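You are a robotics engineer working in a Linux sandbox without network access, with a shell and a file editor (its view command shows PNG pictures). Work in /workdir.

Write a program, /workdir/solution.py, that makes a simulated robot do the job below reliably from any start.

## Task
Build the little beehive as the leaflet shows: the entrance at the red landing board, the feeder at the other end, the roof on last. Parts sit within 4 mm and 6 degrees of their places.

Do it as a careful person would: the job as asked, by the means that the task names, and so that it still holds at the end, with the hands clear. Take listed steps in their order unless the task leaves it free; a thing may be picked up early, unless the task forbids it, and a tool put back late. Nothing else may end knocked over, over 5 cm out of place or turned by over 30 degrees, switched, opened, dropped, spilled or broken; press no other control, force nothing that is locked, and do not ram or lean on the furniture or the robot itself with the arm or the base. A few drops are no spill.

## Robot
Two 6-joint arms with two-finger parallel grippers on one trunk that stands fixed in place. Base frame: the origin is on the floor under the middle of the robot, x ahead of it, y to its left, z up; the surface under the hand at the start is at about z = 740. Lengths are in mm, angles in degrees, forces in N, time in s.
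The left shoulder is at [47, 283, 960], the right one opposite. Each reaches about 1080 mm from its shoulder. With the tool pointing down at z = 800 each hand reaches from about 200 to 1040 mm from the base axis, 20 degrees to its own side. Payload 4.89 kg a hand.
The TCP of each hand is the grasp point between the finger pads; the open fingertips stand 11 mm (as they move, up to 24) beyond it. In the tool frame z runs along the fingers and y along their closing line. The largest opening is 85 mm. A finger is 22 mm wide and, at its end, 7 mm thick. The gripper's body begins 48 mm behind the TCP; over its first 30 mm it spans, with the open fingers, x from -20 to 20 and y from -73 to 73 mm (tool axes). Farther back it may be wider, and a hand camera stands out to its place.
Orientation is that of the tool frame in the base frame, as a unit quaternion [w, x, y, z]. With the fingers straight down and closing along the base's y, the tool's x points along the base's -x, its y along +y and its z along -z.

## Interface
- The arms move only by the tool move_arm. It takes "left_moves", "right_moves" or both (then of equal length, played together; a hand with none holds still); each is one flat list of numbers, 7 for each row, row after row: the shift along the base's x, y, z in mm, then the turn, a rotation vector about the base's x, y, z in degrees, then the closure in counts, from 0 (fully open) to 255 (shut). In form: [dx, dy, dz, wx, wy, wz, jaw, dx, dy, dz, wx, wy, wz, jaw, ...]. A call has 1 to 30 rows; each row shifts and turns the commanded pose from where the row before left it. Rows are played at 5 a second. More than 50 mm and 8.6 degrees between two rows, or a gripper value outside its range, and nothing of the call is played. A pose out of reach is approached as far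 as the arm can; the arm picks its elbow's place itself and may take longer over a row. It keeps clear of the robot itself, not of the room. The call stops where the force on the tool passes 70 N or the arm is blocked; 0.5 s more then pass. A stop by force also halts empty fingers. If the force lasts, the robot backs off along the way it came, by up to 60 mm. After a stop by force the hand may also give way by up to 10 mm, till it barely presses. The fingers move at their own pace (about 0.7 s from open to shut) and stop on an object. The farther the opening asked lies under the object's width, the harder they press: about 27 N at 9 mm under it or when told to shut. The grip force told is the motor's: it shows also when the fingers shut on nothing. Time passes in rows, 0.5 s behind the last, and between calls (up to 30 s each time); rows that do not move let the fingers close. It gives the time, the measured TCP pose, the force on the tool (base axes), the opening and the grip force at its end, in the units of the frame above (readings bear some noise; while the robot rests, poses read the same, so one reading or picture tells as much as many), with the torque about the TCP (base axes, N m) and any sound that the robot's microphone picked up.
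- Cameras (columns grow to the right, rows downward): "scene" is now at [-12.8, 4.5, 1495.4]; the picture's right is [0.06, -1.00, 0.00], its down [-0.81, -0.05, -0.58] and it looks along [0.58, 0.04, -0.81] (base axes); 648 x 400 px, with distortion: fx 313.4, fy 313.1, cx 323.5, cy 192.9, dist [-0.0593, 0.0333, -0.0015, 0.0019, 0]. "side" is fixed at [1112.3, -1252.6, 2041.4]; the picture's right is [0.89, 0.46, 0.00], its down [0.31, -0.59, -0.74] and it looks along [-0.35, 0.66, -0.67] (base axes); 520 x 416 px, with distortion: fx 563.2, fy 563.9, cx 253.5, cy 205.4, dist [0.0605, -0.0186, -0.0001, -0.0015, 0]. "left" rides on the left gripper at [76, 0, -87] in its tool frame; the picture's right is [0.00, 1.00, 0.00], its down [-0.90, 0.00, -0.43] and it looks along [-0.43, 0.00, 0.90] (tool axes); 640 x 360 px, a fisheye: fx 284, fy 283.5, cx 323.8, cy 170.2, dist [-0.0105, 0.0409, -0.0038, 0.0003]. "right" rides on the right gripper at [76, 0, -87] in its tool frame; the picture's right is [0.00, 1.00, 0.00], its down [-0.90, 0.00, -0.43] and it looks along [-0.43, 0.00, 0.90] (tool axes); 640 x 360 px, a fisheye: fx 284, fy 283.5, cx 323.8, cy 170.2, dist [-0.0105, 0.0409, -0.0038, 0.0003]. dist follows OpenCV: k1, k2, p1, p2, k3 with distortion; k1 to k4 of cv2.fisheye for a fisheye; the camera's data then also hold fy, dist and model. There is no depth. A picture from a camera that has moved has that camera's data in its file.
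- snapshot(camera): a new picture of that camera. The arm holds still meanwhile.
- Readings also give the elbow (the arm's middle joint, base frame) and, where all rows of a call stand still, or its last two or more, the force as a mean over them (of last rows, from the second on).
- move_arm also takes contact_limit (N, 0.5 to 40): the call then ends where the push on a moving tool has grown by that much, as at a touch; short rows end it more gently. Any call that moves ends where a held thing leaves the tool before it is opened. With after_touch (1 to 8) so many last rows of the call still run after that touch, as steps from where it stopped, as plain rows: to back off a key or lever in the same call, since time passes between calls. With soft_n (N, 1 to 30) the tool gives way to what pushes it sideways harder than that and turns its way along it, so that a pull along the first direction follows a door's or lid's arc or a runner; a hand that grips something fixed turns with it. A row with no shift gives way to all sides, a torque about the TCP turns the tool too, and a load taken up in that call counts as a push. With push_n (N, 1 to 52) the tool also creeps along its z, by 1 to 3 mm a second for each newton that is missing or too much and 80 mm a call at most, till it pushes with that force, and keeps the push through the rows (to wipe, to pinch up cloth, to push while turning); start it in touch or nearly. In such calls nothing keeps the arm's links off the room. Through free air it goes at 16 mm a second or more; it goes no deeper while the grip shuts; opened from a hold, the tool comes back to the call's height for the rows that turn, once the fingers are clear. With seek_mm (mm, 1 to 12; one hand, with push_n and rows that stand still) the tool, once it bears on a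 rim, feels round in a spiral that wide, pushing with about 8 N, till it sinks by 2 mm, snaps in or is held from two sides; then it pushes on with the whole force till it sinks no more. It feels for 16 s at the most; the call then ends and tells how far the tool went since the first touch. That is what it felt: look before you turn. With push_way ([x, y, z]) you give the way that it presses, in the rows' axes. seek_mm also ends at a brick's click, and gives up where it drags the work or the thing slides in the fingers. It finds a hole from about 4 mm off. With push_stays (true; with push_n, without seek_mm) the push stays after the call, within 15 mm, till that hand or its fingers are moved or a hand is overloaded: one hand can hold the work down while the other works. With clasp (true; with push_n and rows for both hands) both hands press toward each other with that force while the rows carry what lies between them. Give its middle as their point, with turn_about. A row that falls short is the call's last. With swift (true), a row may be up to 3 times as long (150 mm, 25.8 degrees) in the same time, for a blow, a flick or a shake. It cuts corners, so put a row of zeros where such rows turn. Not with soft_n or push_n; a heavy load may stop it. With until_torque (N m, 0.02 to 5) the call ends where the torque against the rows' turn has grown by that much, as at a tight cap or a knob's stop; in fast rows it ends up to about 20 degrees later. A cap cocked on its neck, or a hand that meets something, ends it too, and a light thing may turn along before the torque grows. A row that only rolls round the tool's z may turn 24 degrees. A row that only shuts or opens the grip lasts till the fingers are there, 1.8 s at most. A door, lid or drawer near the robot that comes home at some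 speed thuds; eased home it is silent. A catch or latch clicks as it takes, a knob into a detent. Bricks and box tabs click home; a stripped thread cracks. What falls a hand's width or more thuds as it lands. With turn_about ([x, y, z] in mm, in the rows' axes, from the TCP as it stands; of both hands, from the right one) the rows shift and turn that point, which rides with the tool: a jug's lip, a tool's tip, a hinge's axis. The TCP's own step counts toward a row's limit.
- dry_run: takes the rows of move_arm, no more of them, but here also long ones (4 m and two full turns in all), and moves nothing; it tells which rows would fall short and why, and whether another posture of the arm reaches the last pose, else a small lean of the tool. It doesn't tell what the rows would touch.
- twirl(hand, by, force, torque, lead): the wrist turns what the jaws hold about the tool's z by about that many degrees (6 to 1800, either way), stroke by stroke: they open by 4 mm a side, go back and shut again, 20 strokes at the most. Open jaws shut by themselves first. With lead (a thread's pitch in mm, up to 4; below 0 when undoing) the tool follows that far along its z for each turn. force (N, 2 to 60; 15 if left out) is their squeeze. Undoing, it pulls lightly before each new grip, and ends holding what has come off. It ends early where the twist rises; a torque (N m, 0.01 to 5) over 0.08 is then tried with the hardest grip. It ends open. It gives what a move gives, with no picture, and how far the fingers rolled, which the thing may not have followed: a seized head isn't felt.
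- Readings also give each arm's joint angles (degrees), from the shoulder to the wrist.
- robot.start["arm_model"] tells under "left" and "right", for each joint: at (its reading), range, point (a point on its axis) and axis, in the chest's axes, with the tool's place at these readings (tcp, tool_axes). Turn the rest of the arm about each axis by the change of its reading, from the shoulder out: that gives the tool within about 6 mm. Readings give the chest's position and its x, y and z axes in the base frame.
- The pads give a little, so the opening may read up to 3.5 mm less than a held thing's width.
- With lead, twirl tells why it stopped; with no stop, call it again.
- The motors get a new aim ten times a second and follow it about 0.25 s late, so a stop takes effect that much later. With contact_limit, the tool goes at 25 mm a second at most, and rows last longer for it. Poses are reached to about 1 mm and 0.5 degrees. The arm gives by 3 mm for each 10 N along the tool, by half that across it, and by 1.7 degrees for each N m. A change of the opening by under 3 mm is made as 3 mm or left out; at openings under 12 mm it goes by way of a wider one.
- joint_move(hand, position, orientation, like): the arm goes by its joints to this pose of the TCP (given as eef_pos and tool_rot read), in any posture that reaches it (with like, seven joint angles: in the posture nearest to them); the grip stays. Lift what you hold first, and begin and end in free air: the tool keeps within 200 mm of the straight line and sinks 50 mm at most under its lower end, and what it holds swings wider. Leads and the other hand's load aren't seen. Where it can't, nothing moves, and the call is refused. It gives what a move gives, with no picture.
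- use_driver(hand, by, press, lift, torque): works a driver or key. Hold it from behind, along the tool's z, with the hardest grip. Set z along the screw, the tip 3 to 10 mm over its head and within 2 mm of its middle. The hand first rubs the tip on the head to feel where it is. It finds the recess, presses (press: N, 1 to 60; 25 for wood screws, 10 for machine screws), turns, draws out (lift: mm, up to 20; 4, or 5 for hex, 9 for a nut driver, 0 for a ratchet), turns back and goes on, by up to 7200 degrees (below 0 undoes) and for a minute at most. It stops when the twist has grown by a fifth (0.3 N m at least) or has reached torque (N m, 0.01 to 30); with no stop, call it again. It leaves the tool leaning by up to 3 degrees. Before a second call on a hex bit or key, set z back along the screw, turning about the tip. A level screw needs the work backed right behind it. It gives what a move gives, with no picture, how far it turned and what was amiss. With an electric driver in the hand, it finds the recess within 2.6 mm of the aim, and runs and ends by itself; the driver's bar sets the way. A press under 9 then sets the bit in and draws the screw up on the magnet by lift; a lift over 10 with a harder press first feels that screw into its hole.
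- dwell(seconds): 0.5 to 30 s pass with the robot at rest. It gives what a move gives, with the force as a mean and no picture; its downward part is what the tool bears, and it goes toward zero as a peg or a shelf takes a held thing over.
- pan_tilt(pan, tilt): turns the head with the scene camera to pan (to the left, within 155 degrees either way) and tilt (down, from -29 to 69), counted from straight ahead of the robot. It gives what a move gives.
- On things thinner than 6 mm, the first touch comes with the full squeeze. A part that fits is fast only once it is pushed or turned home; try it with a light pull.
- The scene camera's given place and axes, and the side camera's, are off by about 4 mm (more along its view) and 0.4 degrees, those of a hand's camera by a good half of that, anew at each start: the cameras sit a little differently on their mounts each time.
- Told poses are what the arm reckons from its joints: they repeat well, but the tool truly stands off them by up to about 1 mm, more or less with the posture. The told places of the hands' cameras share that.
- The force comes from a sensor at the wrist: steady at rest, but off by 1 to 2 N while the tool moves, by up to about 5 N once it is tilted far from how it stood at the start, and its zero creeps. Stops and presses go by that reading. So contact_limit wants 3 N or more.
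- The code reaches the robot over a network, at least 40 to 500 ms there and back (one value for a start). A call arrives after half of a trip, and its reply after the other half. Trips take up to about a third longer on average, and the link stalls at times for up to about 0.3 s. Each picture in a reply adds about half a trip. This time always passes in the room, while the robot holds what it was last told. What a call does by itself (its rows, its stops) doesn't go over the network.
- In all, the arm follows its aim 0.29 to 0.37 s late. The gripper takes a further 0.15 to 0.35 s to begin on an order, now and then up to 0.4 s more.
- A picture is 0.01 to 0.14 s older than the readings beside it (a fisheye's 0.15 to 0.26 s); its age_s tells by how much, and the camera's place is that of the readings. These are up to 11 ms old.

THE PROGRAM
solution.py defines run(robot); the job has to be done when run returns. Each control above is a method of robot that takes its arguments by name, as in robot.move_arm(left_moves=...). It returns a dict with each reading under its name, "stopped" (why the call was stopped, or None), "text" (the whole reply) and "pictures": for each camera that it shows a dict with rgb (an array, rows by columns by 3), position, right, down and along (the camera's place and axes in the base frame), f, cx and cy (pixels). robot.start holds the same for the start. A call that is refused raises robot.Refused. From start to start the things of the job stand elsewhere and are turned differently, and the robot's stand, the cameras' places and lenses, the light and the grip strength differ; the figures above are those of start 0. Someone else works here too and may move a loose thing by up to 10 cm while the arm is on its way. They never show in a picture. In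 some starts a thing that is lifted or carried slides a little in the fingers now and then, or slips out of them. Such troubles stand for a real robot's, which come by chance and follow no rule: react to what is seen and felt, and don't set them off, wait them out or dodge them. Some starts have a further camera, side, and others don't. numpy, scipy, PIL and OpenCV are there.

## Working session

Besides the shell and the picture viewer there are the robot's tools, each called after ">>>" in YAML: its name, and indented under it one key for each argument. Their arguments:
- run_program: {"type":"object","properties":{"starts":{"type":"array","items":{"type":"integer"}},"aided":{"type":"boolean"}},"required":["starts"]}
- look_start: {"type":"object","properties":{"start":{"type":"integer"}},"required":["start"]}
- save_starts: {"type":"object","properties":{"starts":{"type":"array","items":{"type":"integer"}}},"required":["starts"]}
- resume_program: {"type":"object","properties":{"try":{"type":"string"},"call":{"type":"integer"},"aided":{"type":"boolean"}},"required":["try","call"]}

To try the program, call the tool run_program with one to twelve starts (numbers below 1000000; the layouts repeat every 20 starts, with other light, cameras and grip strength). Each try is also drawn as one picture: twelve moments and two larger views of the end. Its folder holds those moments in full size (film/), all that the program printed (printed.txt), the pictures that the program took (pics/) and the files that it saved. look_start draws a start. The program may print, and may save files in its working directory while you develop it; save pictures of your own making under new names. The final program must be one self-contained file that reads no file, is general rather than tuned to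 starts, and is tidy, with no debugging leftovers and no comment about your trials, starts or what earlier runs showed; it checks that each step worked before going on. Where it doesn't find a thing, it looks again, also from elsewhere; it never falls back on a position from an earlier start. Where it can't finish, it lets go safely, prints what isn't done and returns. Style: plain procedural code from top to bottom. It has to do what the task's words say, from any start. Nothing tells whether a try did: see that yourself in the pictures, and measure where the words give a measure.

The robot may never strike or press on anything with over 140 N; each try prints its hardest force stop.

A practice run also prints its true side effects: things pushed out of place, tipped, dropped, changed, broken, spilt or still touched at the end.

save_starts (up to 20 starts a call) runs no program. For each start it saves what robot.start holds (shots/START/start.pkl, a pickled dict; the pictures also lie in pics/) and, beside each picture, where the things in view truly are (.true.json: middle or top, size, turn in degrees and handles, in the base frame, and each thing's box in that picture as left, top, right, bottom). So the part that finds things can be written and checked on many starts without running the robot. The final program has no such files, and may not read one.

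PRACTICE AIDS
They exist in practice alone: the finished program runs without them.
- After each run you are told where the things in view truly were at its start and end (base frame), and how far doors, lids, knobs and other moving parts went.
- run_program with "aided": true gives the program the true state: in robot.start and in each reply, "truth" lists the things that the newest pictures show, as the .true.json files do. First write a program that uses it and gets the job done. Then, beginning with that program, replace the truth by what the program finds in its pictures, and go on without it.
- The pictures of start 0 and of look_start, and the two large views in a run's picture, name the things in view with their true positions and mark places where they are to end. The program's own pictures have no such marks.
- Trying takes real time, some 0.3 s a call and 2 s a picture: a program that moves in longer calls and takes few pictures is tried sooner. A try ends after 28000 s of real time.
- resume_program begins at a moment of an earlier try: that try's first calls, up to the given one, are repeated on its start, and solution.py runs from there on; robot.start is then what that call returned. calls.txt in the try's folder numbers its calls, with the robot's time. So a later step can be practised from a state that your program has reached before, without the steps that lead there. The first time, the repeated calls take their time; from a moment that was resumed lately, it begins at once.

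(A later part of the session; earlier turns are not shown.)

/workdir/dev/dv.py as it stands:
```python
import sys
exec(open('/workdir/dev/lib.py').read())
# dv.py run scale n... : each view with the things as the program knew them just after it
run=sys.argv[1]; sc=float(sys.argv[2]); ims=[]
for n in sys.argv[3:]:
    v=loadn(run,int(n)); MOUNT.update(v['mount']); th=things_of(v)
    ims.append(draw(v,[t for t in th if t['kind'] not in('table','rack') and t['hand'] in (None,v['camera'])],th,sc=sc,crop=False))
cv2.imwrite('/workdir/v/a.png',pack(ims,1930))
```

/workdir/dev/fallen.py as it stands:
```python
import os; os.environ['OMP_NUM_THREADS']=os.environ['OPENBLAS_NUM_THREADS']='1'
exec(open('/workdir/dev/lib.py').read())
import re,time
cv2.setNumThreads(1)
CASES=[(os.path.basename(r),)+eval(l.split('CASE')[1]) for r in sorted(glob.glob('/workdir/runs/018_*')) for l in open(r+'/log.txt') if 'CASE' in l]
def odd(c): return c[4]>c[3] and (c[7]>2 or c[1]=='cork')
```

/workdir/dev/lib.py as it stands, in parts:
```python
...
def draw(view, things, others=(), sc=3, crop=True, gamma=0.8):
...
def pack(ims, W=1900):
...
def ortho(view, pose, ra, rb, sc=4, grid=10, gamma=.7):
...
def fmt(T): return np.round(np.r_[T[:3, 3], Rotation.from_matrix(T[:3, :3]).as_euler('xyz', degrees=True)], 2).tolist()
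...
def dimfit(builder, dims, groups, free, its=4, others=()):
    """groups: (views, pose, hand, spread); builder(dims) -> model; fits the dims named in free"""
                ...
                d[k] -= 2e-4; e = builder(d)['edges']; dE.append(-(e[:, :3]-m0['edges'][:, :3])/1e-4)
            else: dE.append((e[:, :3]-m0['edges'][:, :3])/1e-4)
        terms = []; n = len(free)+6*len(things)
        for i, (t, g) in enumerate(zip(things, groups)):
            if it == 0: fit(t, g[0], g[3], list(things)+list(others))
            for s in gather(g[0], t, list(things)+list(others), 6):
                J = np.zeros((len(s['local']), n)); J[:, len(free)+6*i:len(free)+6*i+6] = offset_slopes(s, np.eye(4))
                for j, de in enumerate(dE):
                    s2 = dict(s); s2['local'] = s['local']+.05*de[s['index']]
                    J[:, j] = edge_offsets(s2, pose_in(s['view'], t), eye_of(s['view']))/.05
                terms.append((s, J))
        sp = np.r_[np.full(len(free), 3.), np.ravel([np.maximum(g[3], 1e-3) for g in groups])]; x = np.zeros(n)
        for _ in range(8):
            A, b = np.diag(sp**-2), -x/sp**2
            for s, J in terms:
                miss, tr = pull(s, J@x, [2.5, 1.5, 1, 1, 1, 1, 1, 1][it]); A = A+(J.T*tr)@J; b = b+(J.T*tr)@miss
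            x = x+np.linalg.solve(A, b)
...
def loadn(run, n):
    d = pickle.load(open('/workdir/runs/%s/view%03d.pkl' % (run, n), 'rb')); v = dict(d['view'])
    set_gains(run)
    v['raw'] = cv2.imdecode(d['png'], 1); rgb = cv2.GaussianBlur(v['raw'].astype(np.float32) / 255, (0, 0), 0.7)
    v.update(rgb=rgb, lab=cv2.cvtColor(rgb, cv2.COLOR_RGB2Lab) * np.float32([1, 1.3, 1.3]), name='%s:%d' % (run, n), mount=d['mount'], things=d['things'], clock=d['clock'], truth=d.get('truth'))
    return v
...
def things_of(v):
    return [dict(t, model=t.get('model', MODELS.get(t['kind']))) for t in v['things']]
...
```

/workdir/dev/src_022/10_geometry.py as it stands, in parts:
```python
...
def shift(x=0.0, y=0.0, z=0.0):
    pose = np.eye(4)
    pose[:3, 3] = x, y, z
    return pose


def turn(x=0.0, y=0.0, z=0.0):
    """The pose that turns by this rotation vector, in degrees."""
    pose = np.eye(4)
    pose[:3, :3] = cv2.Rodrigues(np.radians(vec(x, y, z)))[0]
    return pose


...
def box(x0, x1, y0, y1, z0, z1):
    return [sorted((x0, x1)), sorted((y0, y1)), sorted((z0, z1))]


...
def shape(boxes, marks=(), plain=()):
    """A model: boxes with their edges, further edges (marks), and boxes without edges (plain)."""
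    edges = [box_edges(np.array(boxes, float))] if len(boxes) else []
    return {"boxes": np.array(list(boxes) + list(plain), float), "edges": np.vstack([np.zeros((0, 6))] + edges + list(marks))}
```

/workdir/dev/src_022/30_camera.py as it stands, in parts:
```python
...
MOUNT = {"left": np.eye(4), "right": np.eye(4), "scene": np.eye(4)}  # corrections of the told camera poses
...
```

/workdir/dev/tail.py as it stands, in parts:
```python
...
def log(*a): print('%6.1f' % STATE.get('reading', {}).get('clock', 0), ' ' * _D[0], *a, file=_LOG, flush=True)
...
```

```bash
cd /workdir; awk '$1>=406 && $1<=500' runs/022_start63/log.txt | grep -v " fit " | cut -c1-230 | head -50; python dev/dv.py 022_start63 1.5 59 60 61 62
```

```text
 406.1     . 164 l 4  [503.7, 10.1, 917.2] err [0.0, 0.1, -0.2] [0.2, 0.0, 0.0] F [-0.3, 0.1, -0.2] [-0.03, -0.04, -0.01] w 85.2 0.0 
 406.1    < let_go None
 406.1    LOOK 48 left 
 406.1    > sits (side wall[503.0, 10.1, 762.8, -0.1, -0.0, 90.1]m0.63, floor[435.4, 10.2, 763.7, 0.0, 0.0, -90.1], [0.0, 67.0, 0.0, 0.0, 0.0, 180.0])
 406.1     best floor  1 d [-0.4, -0.4, -0.0, 0.0, -0.0, 0.0] sup 0.53
 406.1     best floor  1 d [-0.4, -0.4, -0.0, 0.0, -0.0, 0.0] sup 0.53
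 406.1     best side wall  1 d [-0.0, -0.1, -0.4, 0.0, 0.0, 0.1] sup 0.62
 406.1     best side wall  18 d [-0.0, -0.0, 3.8, 0.0, -0.8, 0.0] sup 0.56
 406.1    < sits True side wall[502.5, 10.1, 763.3, 0.0, 0.0, 90.0]m0.62
 406.1   < deliver True
 406.1  < fit_part True
 406.1  > fit_part (plain wall, [-118.0, 0.0, 0.0, 0.0, 0.0, 90.0])
 406.1   > choose 
 406.1   < choose (left, plain wall[468.4, 387.8, 746.6, -0.4, -0.1, 90.4]m0.59, grip[0.0, -0.0, 92.4, 180.0, 0.0, -0.0], [-118.0, 0.0, 0.0, 0.0, 0.0, -90.0])
 406.1   > take (left, plain wall[468.4, 387.8, 746.6, -0.4, -0.1, 90.4]m0.59, grip[0.0, -0.0, 92.4, 180.0, 0.0, -0.0])
 414.6    . 167 l 30  [465.8, 388.6, 897.6] err [-1.6, 1.0, -0.4] [-0.3, -0.0, -0.1] F [0.0, -0.3, 0.4] [0.04, 0.0, 0.0] w 85.2 0.0 
 414.6    LOOK 49 left 
 417.4    . 169 l 4  [465.8, 388.6, 897.6] err [0.0, 0.0, 0.0] [-0.0, -0.0, -0.0] F [-0.2, -0.1, 0.3] [0.02, -0.02, 0.02] w 22.0 0.0 
 418.9    . 170 l 4  [468.3, 387.2, 884.7] err [0.0, -0.3, -0.2] [0.3, -0.2, -0.0] F [0.0, 0.2, 0.1] [-0.03, 0.0, 0.02] w 22.0 0.0 
 422.9    . 171 l 16 cl6 [468.9, 387.4, 839.8] err [0.4, -0.2, 0.9] [-0.2, 0.4, -0.0] F [0.2, -0.2, 0.3] [0.03, 0.02, 0.03] w 22.0 0.0 
 424.9    . 172 l 4  [468.9, 387.4, 839.9] err [0.0, 0.0, 0.1] [-0.0, -0.0, 0.0] F [-0.1, -0.6, 1.7] [-0.11, 0.09, -0.01] w 9.9 29.0 
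 426.8    . 173 l 6  [468.6, 387.4, 864.9] err [-0.3, 0.0, 0.0] [-0.0, -0.0, 0.0] F [0.0, 0.4, -0.9] [-0.06, 0.0, -0.01] w 9.9 30.0 
 426.8   < take True plain wall[0.2, 0.0, 93.2, 180.0, 0.0, -0.0]m0.67
 426.8   > deliver (plain wall[0.2, 0.0, 93.2, 180.0, 0.0, -0.0]m0.67, floor[435.0, 10.6, 763.7, 0.0, 0.0, -90.1], [-118.0, 0.0, 0.0, 0.0, 0.0, -90.0])
 426.8    > lower (plain wall[0.2, 0.0, 93.2, 180.0, 0.0, -0.0]m0.67, floor[435.0, 10.6, 763.7, 0.0, 0.0, -90.1], [-118.0, 0.0, 0.0, 0.0, 0.0, -90.0])
 429.0     . 174 l 24  [467.2, 377.8, 1005.5] err [31.8, 249.2, -0.5] [0.1, -0.1, -86.3] F [0.1, 0.6, -0.1] [-0.09, 0.02, 0.01] w 0.0 24.0 STOP row 8 (left hand): the held thing left the tool; the commanded pose is now the measure
 429.0     > sight (plain wall[0.2, 0.0, 93.2, 180.0, 0.0, -0.0]m0.67, floor[435.0, 10.6, 763.7, 0.0, 0.0, -90.1])
 429.0      LOOK 50 left TRUE plain end wall off [66.7, -8.0, -194.3] yaw -172.6 tilt 92
 429.0      best floor  1 d [-0.0, 0.0, 0.0, -0.0, -0.0, -0.0] sup 0.00
 429.0      best floor  1 d [-0.0, 0.0, 0.0, -0.0, -0.0, -0.0] sup 0.00
 429.0     < sight True
 429.0    < lower False
 429.0    > lose (plain wall[0.2, 0.0, 93.2, 180.0, 0.0, -0.0]m0.67)
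 429.0     > search_for (plain wall, [467.5, 378.0, 912.3, -0.2, 0.0, 93.6])
 436.1      . 176 l 30  [467.1, 377.4, 1060.2] err [-0.4, -0.6, 0.5] [-0.0, 0.0, 0.0] F [-0.4, -0.4, 0.1] [0.06, -0.07, 0.0] w 85.2 0.0 
 436.1      LOOK 51 left 
 440.4      . 178 l 16  [467.2, 378.2, 1059.6] err [-0.3, 0.2, -0.1] [-0.1, 0.0, 0.3] F [-0.6, -0.3, 0.2] [0.05, -0.1, 0.0] w 85.2 0.0 
 440.4      LOOK 52 left 
 444.7      . 180 l 16  [467.2, 378.2, 1059.2] err [-0.3, 0.2, -0.5] [0.3, -0.0, -0.0] F [-0.2, 0.0, 0.2] [0.0, -0.03, 0.01] w 85.2 0.0 
 444.7      LOOK 53 left 
 444.7      > find 
 444.7      < find (plain wall[483.3, 359.0, 766.9, 45.4, 5.6, 98.6]m0.32, plain wall[511.5, 363.5, 736.7, 26.7, 6.2, 92.0]m0.30, plain wall[467.1, 276.1, 774.3, -0.7, -15.4, 89.8]m0.29)
 444.7      > confirmed (plain wall[483.3, 359.0, 766.9, 45.4, 5.6, 98.6]m0.32, (view, view, view))
 459.8       . 182 l 30  [553.4, 334.8, 1059.1] err [-1.9, 0.0, -0.1] [0.0, 0.2, 0.0] F [-0.6, -1.1, -0.2] [0.17, -0.07, -0.06] w 85.2 0.0 
 462.1       . 183 l 8  [555.6, 335.4, 937.5] err [0.3, 0.6, 0.5] [-0.0, 0.1, -0.1] F [-0.7, -1.7, 0.4] [0.24, -0.1, -0.06] w 85.2 0.0 
 462.1       LOOK 54 left 
 467.0       . 185 l 19  [487.5, 335.3, 937.0] err [-0.1, 0.5, 0.0] [-0.1, -0.2, -0.0] F [-0.9, -0.3, 0.1] [0.05, -0.11, 0.02] w 85.2 0.0 
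 467.0       LOOK 55 left 
 471.9       . 187 l 19  [487.7, 401.6, 936.8] err [0.1, -0.9, -0.2] [0.4, 0.1, -0.1] F [-0.1, 0.5, 0.0] [-0.12, -0.03, -0.01] w 85.2 0.0 
 471.9       LOOK 56 left 
```

```bash
cd /workdir; python dev/dv.py 022_start63 1.5 52 53 55 57
```

```text
(no output)
```

View /workdir/v/a.png

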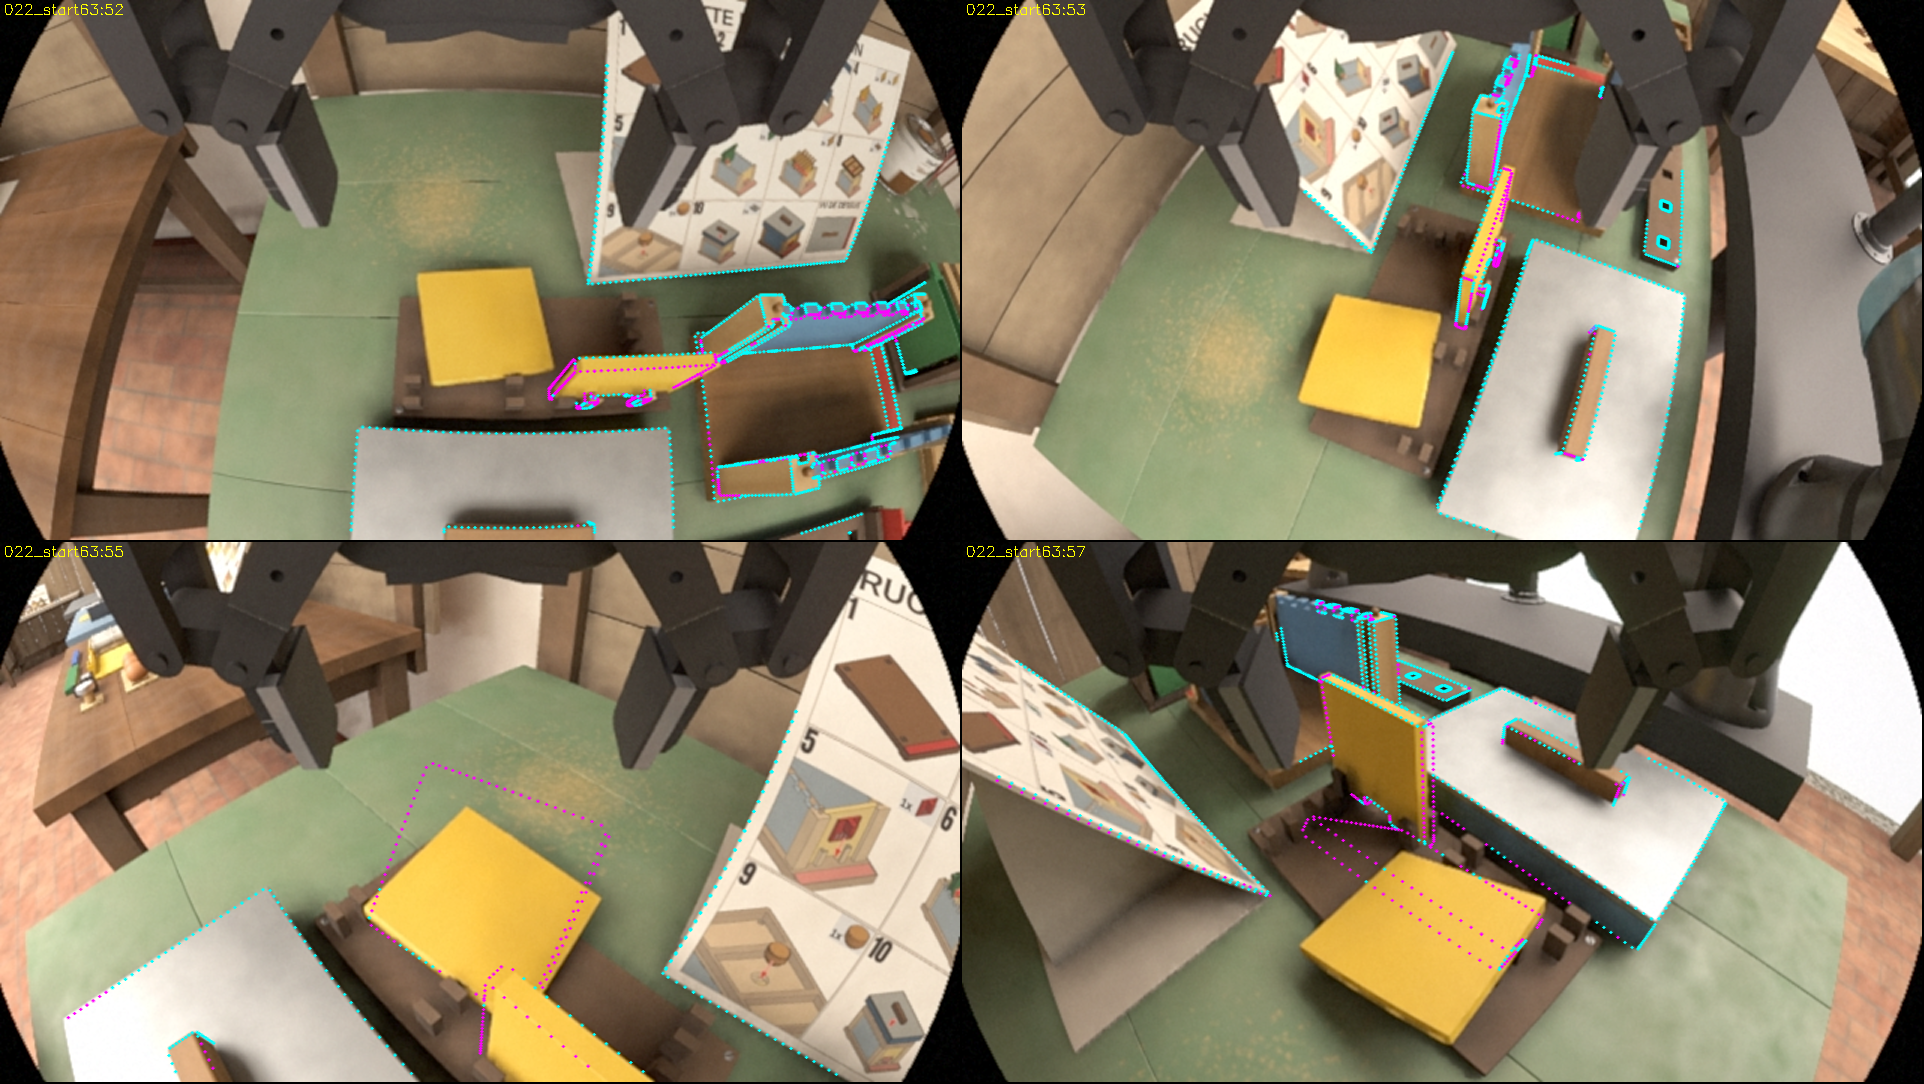

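```bash
cd /workdir; python - <<'EOF'
exec(open('/workdir/dev/fallen.py').read())
import collections
D=collections.defaultdict(list)
for i,c in enumerate(CASES): D[c[1]].append('%d:t%d z%d d%d'%(i,c[7],c[5][2]-740,np.hypot(c[5][0]-c[8][0],c[5][1]-c[8][1])))
for k,v in D.items(): print(k,' | '.join(v))
EOF
cat dev/x4.py dev/x4a.py dev/x4b.py; for r in runs/020_*; do echo $r $(tail -1 $r/printed.txt | cut -c1-60); done
```

```text
post 0:t75 z24 d61 | 1:t84 z38 d73 | 7:t0 z70 d0 | 8:t97 z23 d68 | 14:t0 z70 d1 | 15:t90 z14 d102 | 18:t0 z70 d1 | 19:t23 z74 d25 | 25:t90 z-680 d202 | 26:t90 z38 d90 | 31:t0 z70 d1 | 32:t87 z35 d50 | 37:t0 z70 d1 | 38:t0 z70 d1 | 44:t0 z70 d0 | 45:t102 z20 d67 | 51:t25 z73 d25 | 52:t85 z37 d66 | 58:t0 z70 d0 | 59:t0 z70 d0
cork 2:t-1 z9 d0 | 9:t-1 z9 d0 | 16:t-1 z9 d0 | 20:t-1 z9 d0 | 33:t-1 z8 d0 | 39:t-1 z9 d0 | 46:t-1 z9 d0 | 53:t-1 z9 d0 | 60:t-1 z8 d0
plain wall 3:t5 z63 d16 | 10:t87 z40 d36 | 21:t14 z75 d16 | 47:t0 z63 d1
side wall 4:t0 z63 d1 | 11:t111 z27 d40 | 22:t0 z63 d8 | 28:t0 z63 d7 | 41:t0 z63 d0 | 48:t0 z63 d7 | 55:t0 z63 d10 | 62:t8 z75 d9
frame 5:t0 z60 d8 | 12:t0 z60 d0 | 23:t4 z64 d8 | 29:t0 z60 d5 | 35:t0 z60 d1 | 42:t0 z60 d7 | 49:t0 z60 d0 | 56:t0 z60 d6 | 63:t0 z60 d2
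feeder 6:t0 z59 d4 | 13:t3 z63 d6 | 24:t0 z47 d4 | 30:t0 z47 d1 | 36:t0 z59 d1 | 43:t0 z59 d5 | 50:t0 z59 d1 | 57:t0 z59 d3 | 64:t4 z63 d4
entrance wall 17:t74 z79 d80 | 27:t87 z35 d28 | 34:t93 z39 d89 | 40:t5 z63 d3 | 54:t86 z35 d25 | 61:t86 z36 d37


# ---- forced drops
_take = take; _TAKEN = {}
def take(hand, part, grip):
    ok = _take(hand, part, grip); kind = part["kind"]
    if ok:
        _TAKEN[kind] = _TAKEN.get(kind, 0) + 1
        if _TAKEN[kind] in _DROPS.get(kind, ()):
            rng = np.random.default_rng(int(abs(part["home"][0, 3]) * 1000)); n = int(rng.integers(*_ROWS)); T = tool_pose(hand)
            rows = np.reshape(rows_through(hand, route(hand, T, shift(z=130) @ T, 45))[hand + "_moves"], (-1, 7)); rows[n:, 6] = round(255 * (1 - (grip["width"] + 2) / WIDEST))
            log("DROP", kind, n); call("move_arm", **{hand + "_moves": rows.ravel().tolist()}); set_jaws(hand, grip["width"] + 3); set_jaws(hand, 0)
    return ok
_wrap('confirmed', args=True)
_DROPS = {"post": (1, 3, 5)}; _ROWS = (1, 4); STEPS = STEPS[:4]
_DROPS = {"side wall": (1, 3), "feeder": (1,), "frame": (1, 4), "crown board": (1,), "roof": (1,)}; _ROWS = (1, 4)
runs/020_start0 The hive is built.
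runs/020_start11 Not fitted: side wall, plain wall, entrance wall, slide, fee
runs/020_start17 The hive is built.
runs/020_start18 The hive is built.
runs/020_start19 Not fitted: feeder, frame, frame, frame, frame, frame, crown
runs/020_start3 The hive is built.
runs/020_start4 Not fitted: side wall, plain wall, entrance wall, slide, fee
runs/020_start6 Not fitted: side wall, plain wall, entrance wall, slide, fee
runs/020_start7 Not fitted: side wall, side wall, plain wall, entrance wall,
runs/020_start9 Not fitted: side wall, plain wall, entrance wall, slide, fee
```

```bash
cd /workdir; cat > dev/t54.py <<'EOF'
exec(open('/workdir/dev/fallen.py').read())
ims=[]
for i in (10,11,17,27,34,54,61):
    c=CASES[i]; v=loadn(c[0],c[2]+1); v['name']+=' %d'%i; ims.append(draw(v,[],sc=1.0,crop=False)[:,60:580])
for run in ('020_start11','020_start4','020_start6','020_start7','020_start9','020_start19','013_start13','013_start15','016_start42'):
    L=open('/workdir/runs/%s/log.txt'%run).read().split('\n')
    ks=[i for i,l in enumerate(L) if '> fit_part' in l]; seg=L[ks[-1]:]
    ks=[i for i,l in enumerate(seg) if '> search_for' in l]
    dr=[i for i,l in enumerate(seg) if 'DROP' in l or 'left the tool' in l]
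    k=[i for i in ks if i>dr[-1]][0] if dr else ks[0]
    ns=[int(re.search(r'LOOK (\d+)',l)[1]) for l in seg[k:] if 'LOOK' in l]
    v=loadn(run,ns[1]); ims.append(draw(v,[],sc=1.0,crop=False)[:,60:580])
cv2.imwrite('v/a.png',pack(ims,2100))
EOF
python dev/t54.py
```

```text
(no output)
```

View /workdir/v/a.png

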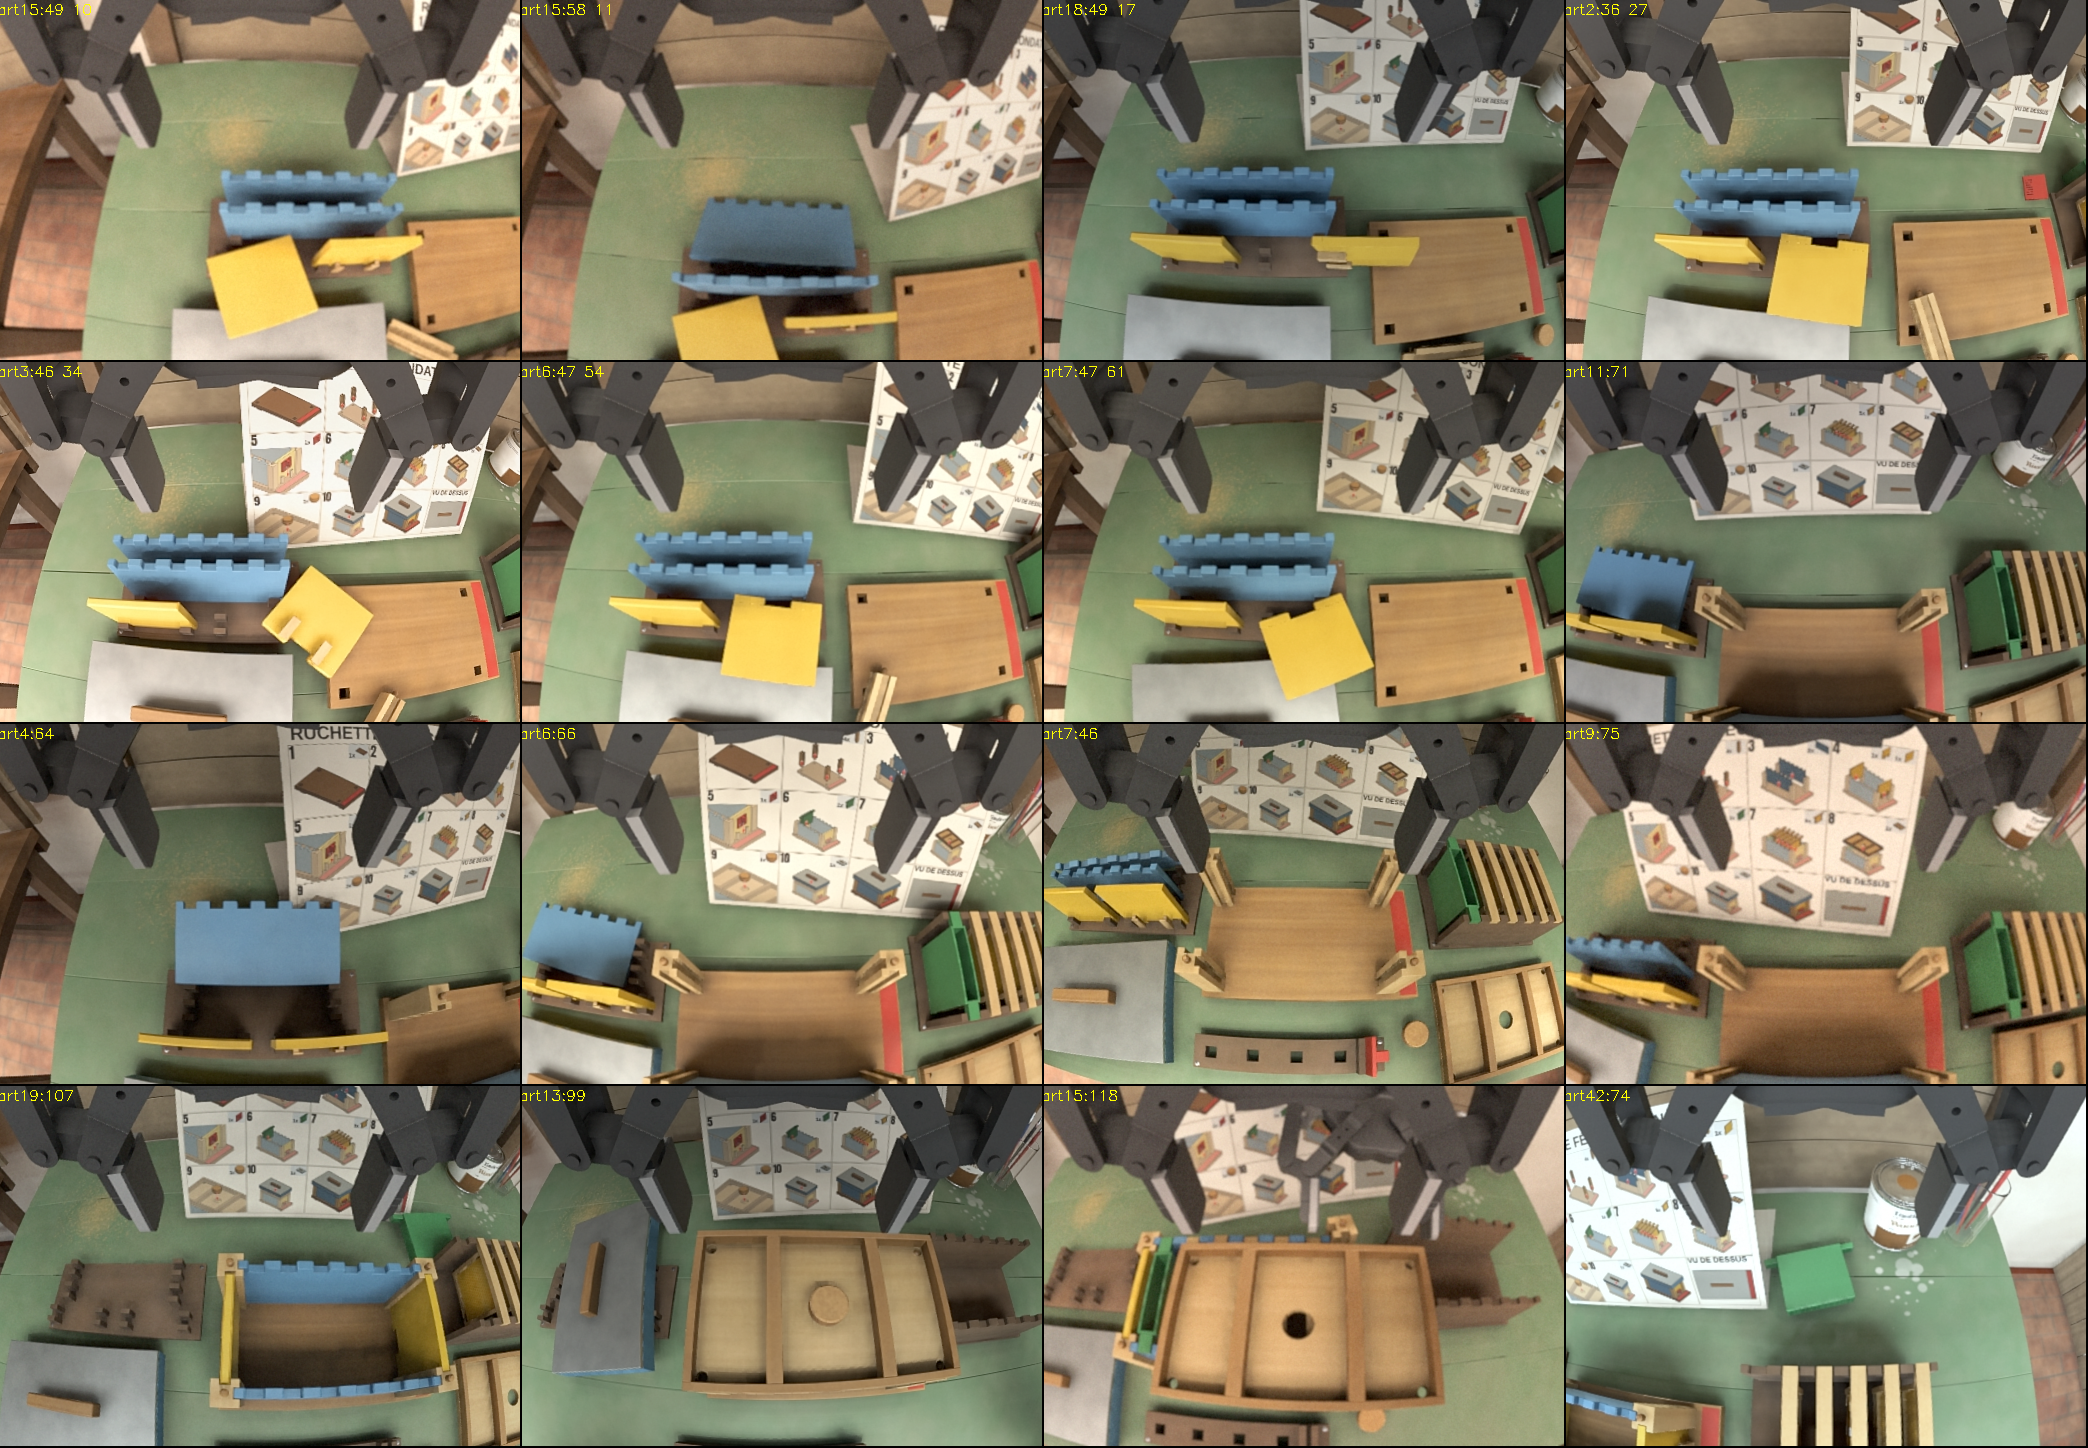

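```bash
cd /workdir; cat > dev/t55.py <<'EOF'
exec(open('/workdir/dev/lib.py').read())
run='022_start63'; ims=[]
for n in (52,54,55,56):
    v=loadn(run,n); MOUNT.update(v['mount']); th=things_of(v); R=[t for t in th if t['kind']=='rack']
    if n==52:
        for r in R[:4]: print(fmt(r['pose']))
    P=shift(468,388,748+32)@turn(z=90)
    ims.append(ortho(v,P,(-150,90),(-110,40),sc=4,grid=10,gamma=.55))
cv2.imwrite('v/a.png',pack(ims,2000))
EOF
python dev/t55.py
```

```text
[468.37, 387.78, 746.61, 0.0, 0.0, 90.39]
[468.49, 248.2, 748.36, 0.0, 0.0, -89.94]
[510.54, 318.36, 746.88, 0.0, 0.0, 89.93]
[551.7, 318.16, 746.88, 0.0, 0.0, 89.97]
```

View /workdir/v/a.png

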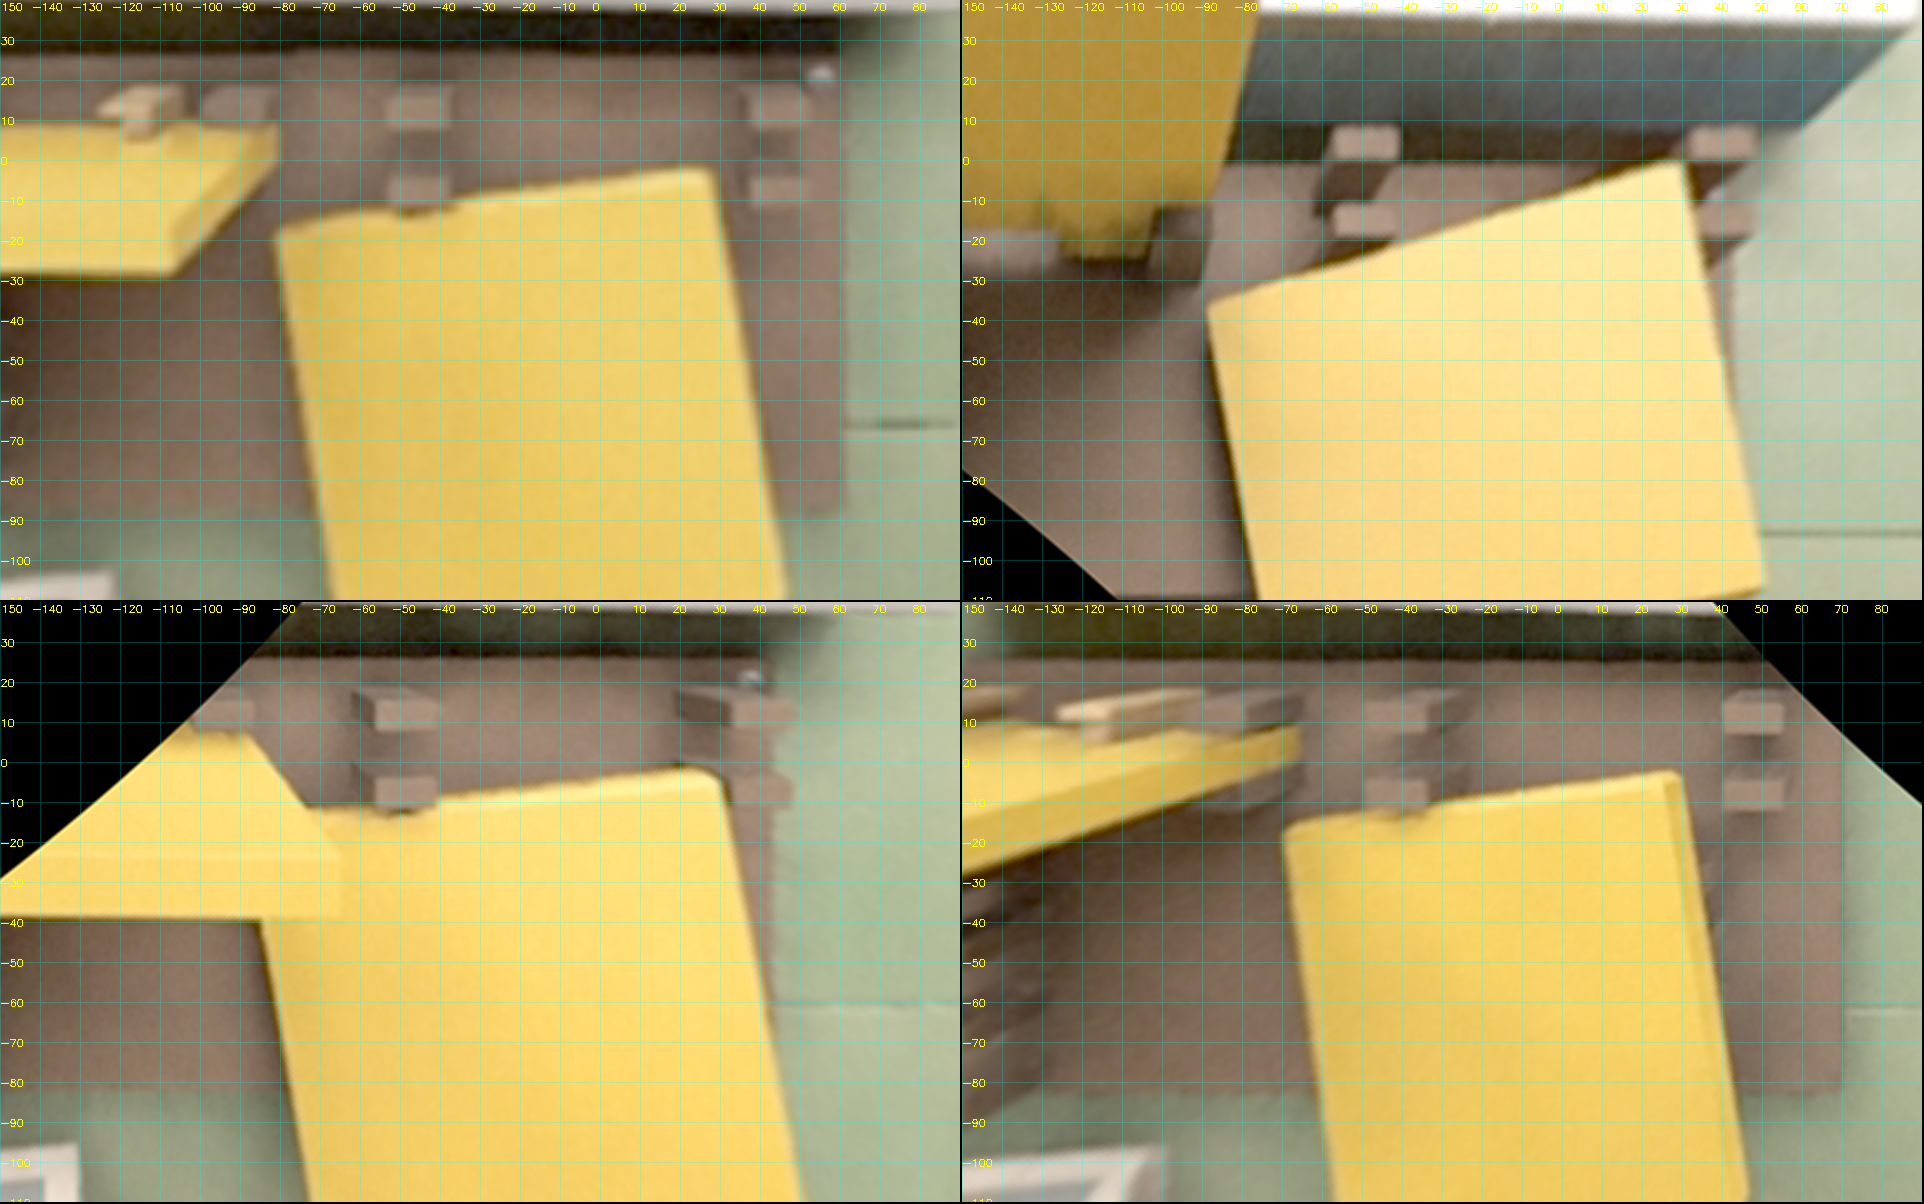

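```bash
cd /workdir; cat > dev/t55.py <<'EOF'
exec(open('/workdir/dev/lib.py').read())
run='022_start63'; vs=[loadn(run,n) for n in (51,52,53,54,55,56,57)]; MOUNT.update(vs[0]['mount']); th=[t for t in things_of(vs[0]) if t['kind']!='rack']
def B(d): return shape([box(s*d['a'],s*d['b'],t*d['c'],t*d['e'],0,d['h']) for s in (-1,1) for t in (-1,1)])
for h in (20,24):
    T=dimfit(B,dict(a=39,b=55,c=6,e=14,h=h),[(vs,shift(468.2,388,748)@turn(z=90),None,(2,2,.01,.01,.01,.3))],'abceh',5,th)
ims=[draw(v,T,th,sc=4) for v in vs[1:]]
run='020_start19'; vs=[loadn(run,n) for n in range(106,125)]; MOUNT.update(vs[0]['mount']); th=[t for t in things_of(vs[0]) if t['kind']!='rack']
vs=[v for v in vs if abs(v['tool'][1,3]-318)<260]; print(len(vs))
T=dimfit(B,dict(a=90,b=106,c=6,e=14,h=22),[(vs,shift(x,318,748)@turn(z=90),None,(2,2,.01,.01,.01,.3)) for x in (610,652)],'abceh',5,th)
ims+=[draw(v,T,th,sc=4) for v in vs[:3]]
cv2.imwrite('v/a.png',pack(ims,2000))
EOF
python dev/t55.py
```

```text
Traceback (most recent call last):
  File "/workdir/dev/t55.py", line 5, in <module>
    T=dimfit(B,dict(a=39,b=55,c=6,e=14,h=h),[(vs,shift(468.2,388,748)@turn(z=90),None,(2,2,.01,.01,.01,.3))],'abceh',5,th)
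  File "<string>", line 75, in dimfit
KeyError: 'index'
```

View /workdir/v/a.png

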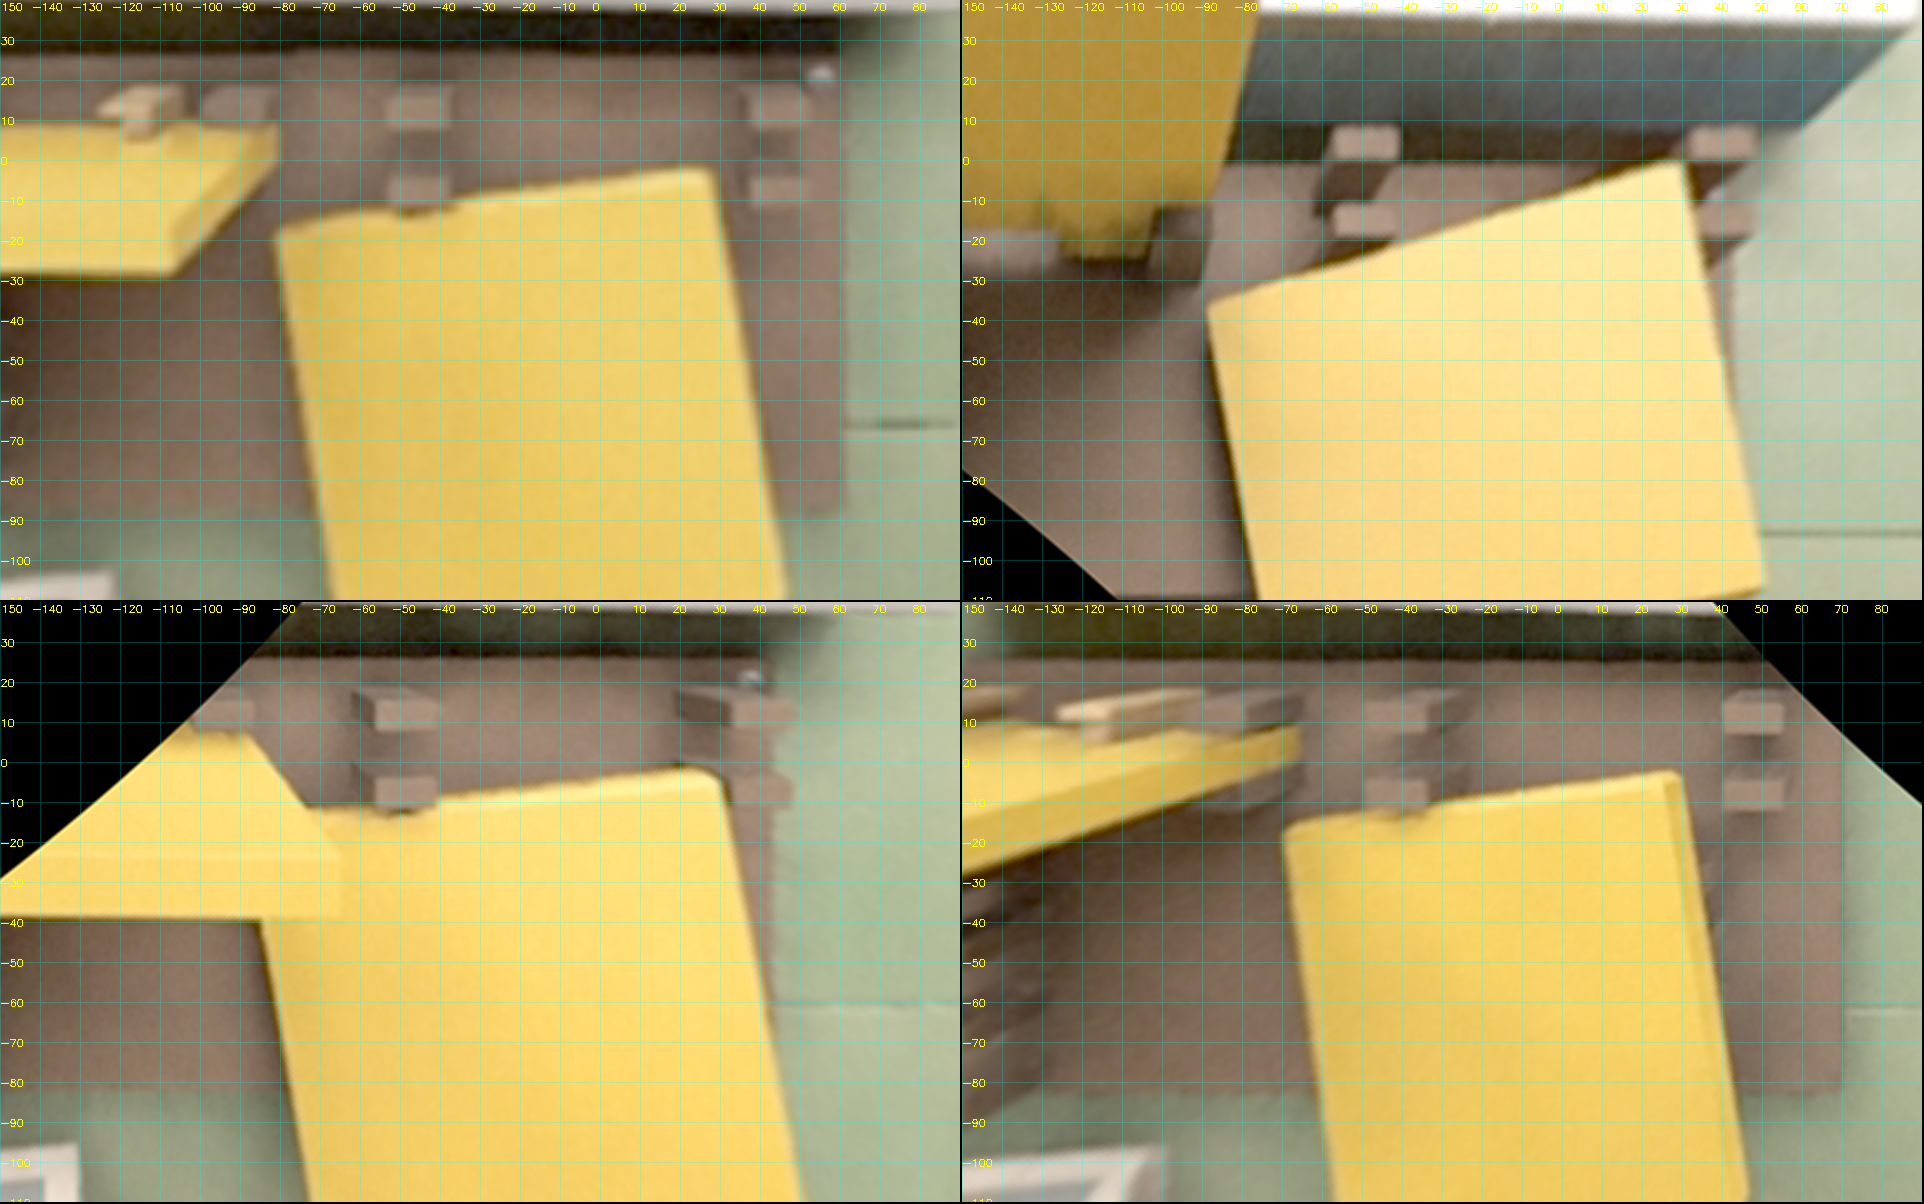

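```bash
cd /workdir; sed -i "s/s2\['local'\] = s\['local'\]+.05\*de\[s\['index'\]\]/s2['local'] = s['local']+.05*de[np.linalg.norm(m0['edges'][None, :, :3]-s['local'][:, None], axis=2).argmin(1)]/" dev/lib.py; python dev/t55.py
```

```text
{'a': '38.37+-0.07', 'b': '53.87+-0.06', 'c': '6.22+-0.05', 'e': '14.16+-0.05', 'h': '24.23+-0.09'}
  pose [468.12, 388.02, 748.0, -0.0, 0.0, 90.1]
{'a': '38.37+-0.07', 'b': '53.88+-0.06', 'c': '6.22+-0.05', 'e': '14.17+-0.05', 'h': '24.25+-0.09'}
  pose [468.13, 388.02, 748.0, -0.0, 0.0, 90.11]
11
{'a': '88.97+-0.06', 'b': '104.69+-0.07', 'c': '6.30+-0.05', 'e': '13.74+-0.05', 'h': '22.45+-0.12'}
  pose [609.61, 317.49, 748.0, -0.0, 0.0, 89.94]
  pose [651.62, 317.45, 748.0, -0.0, -0.0, 89.94]
```

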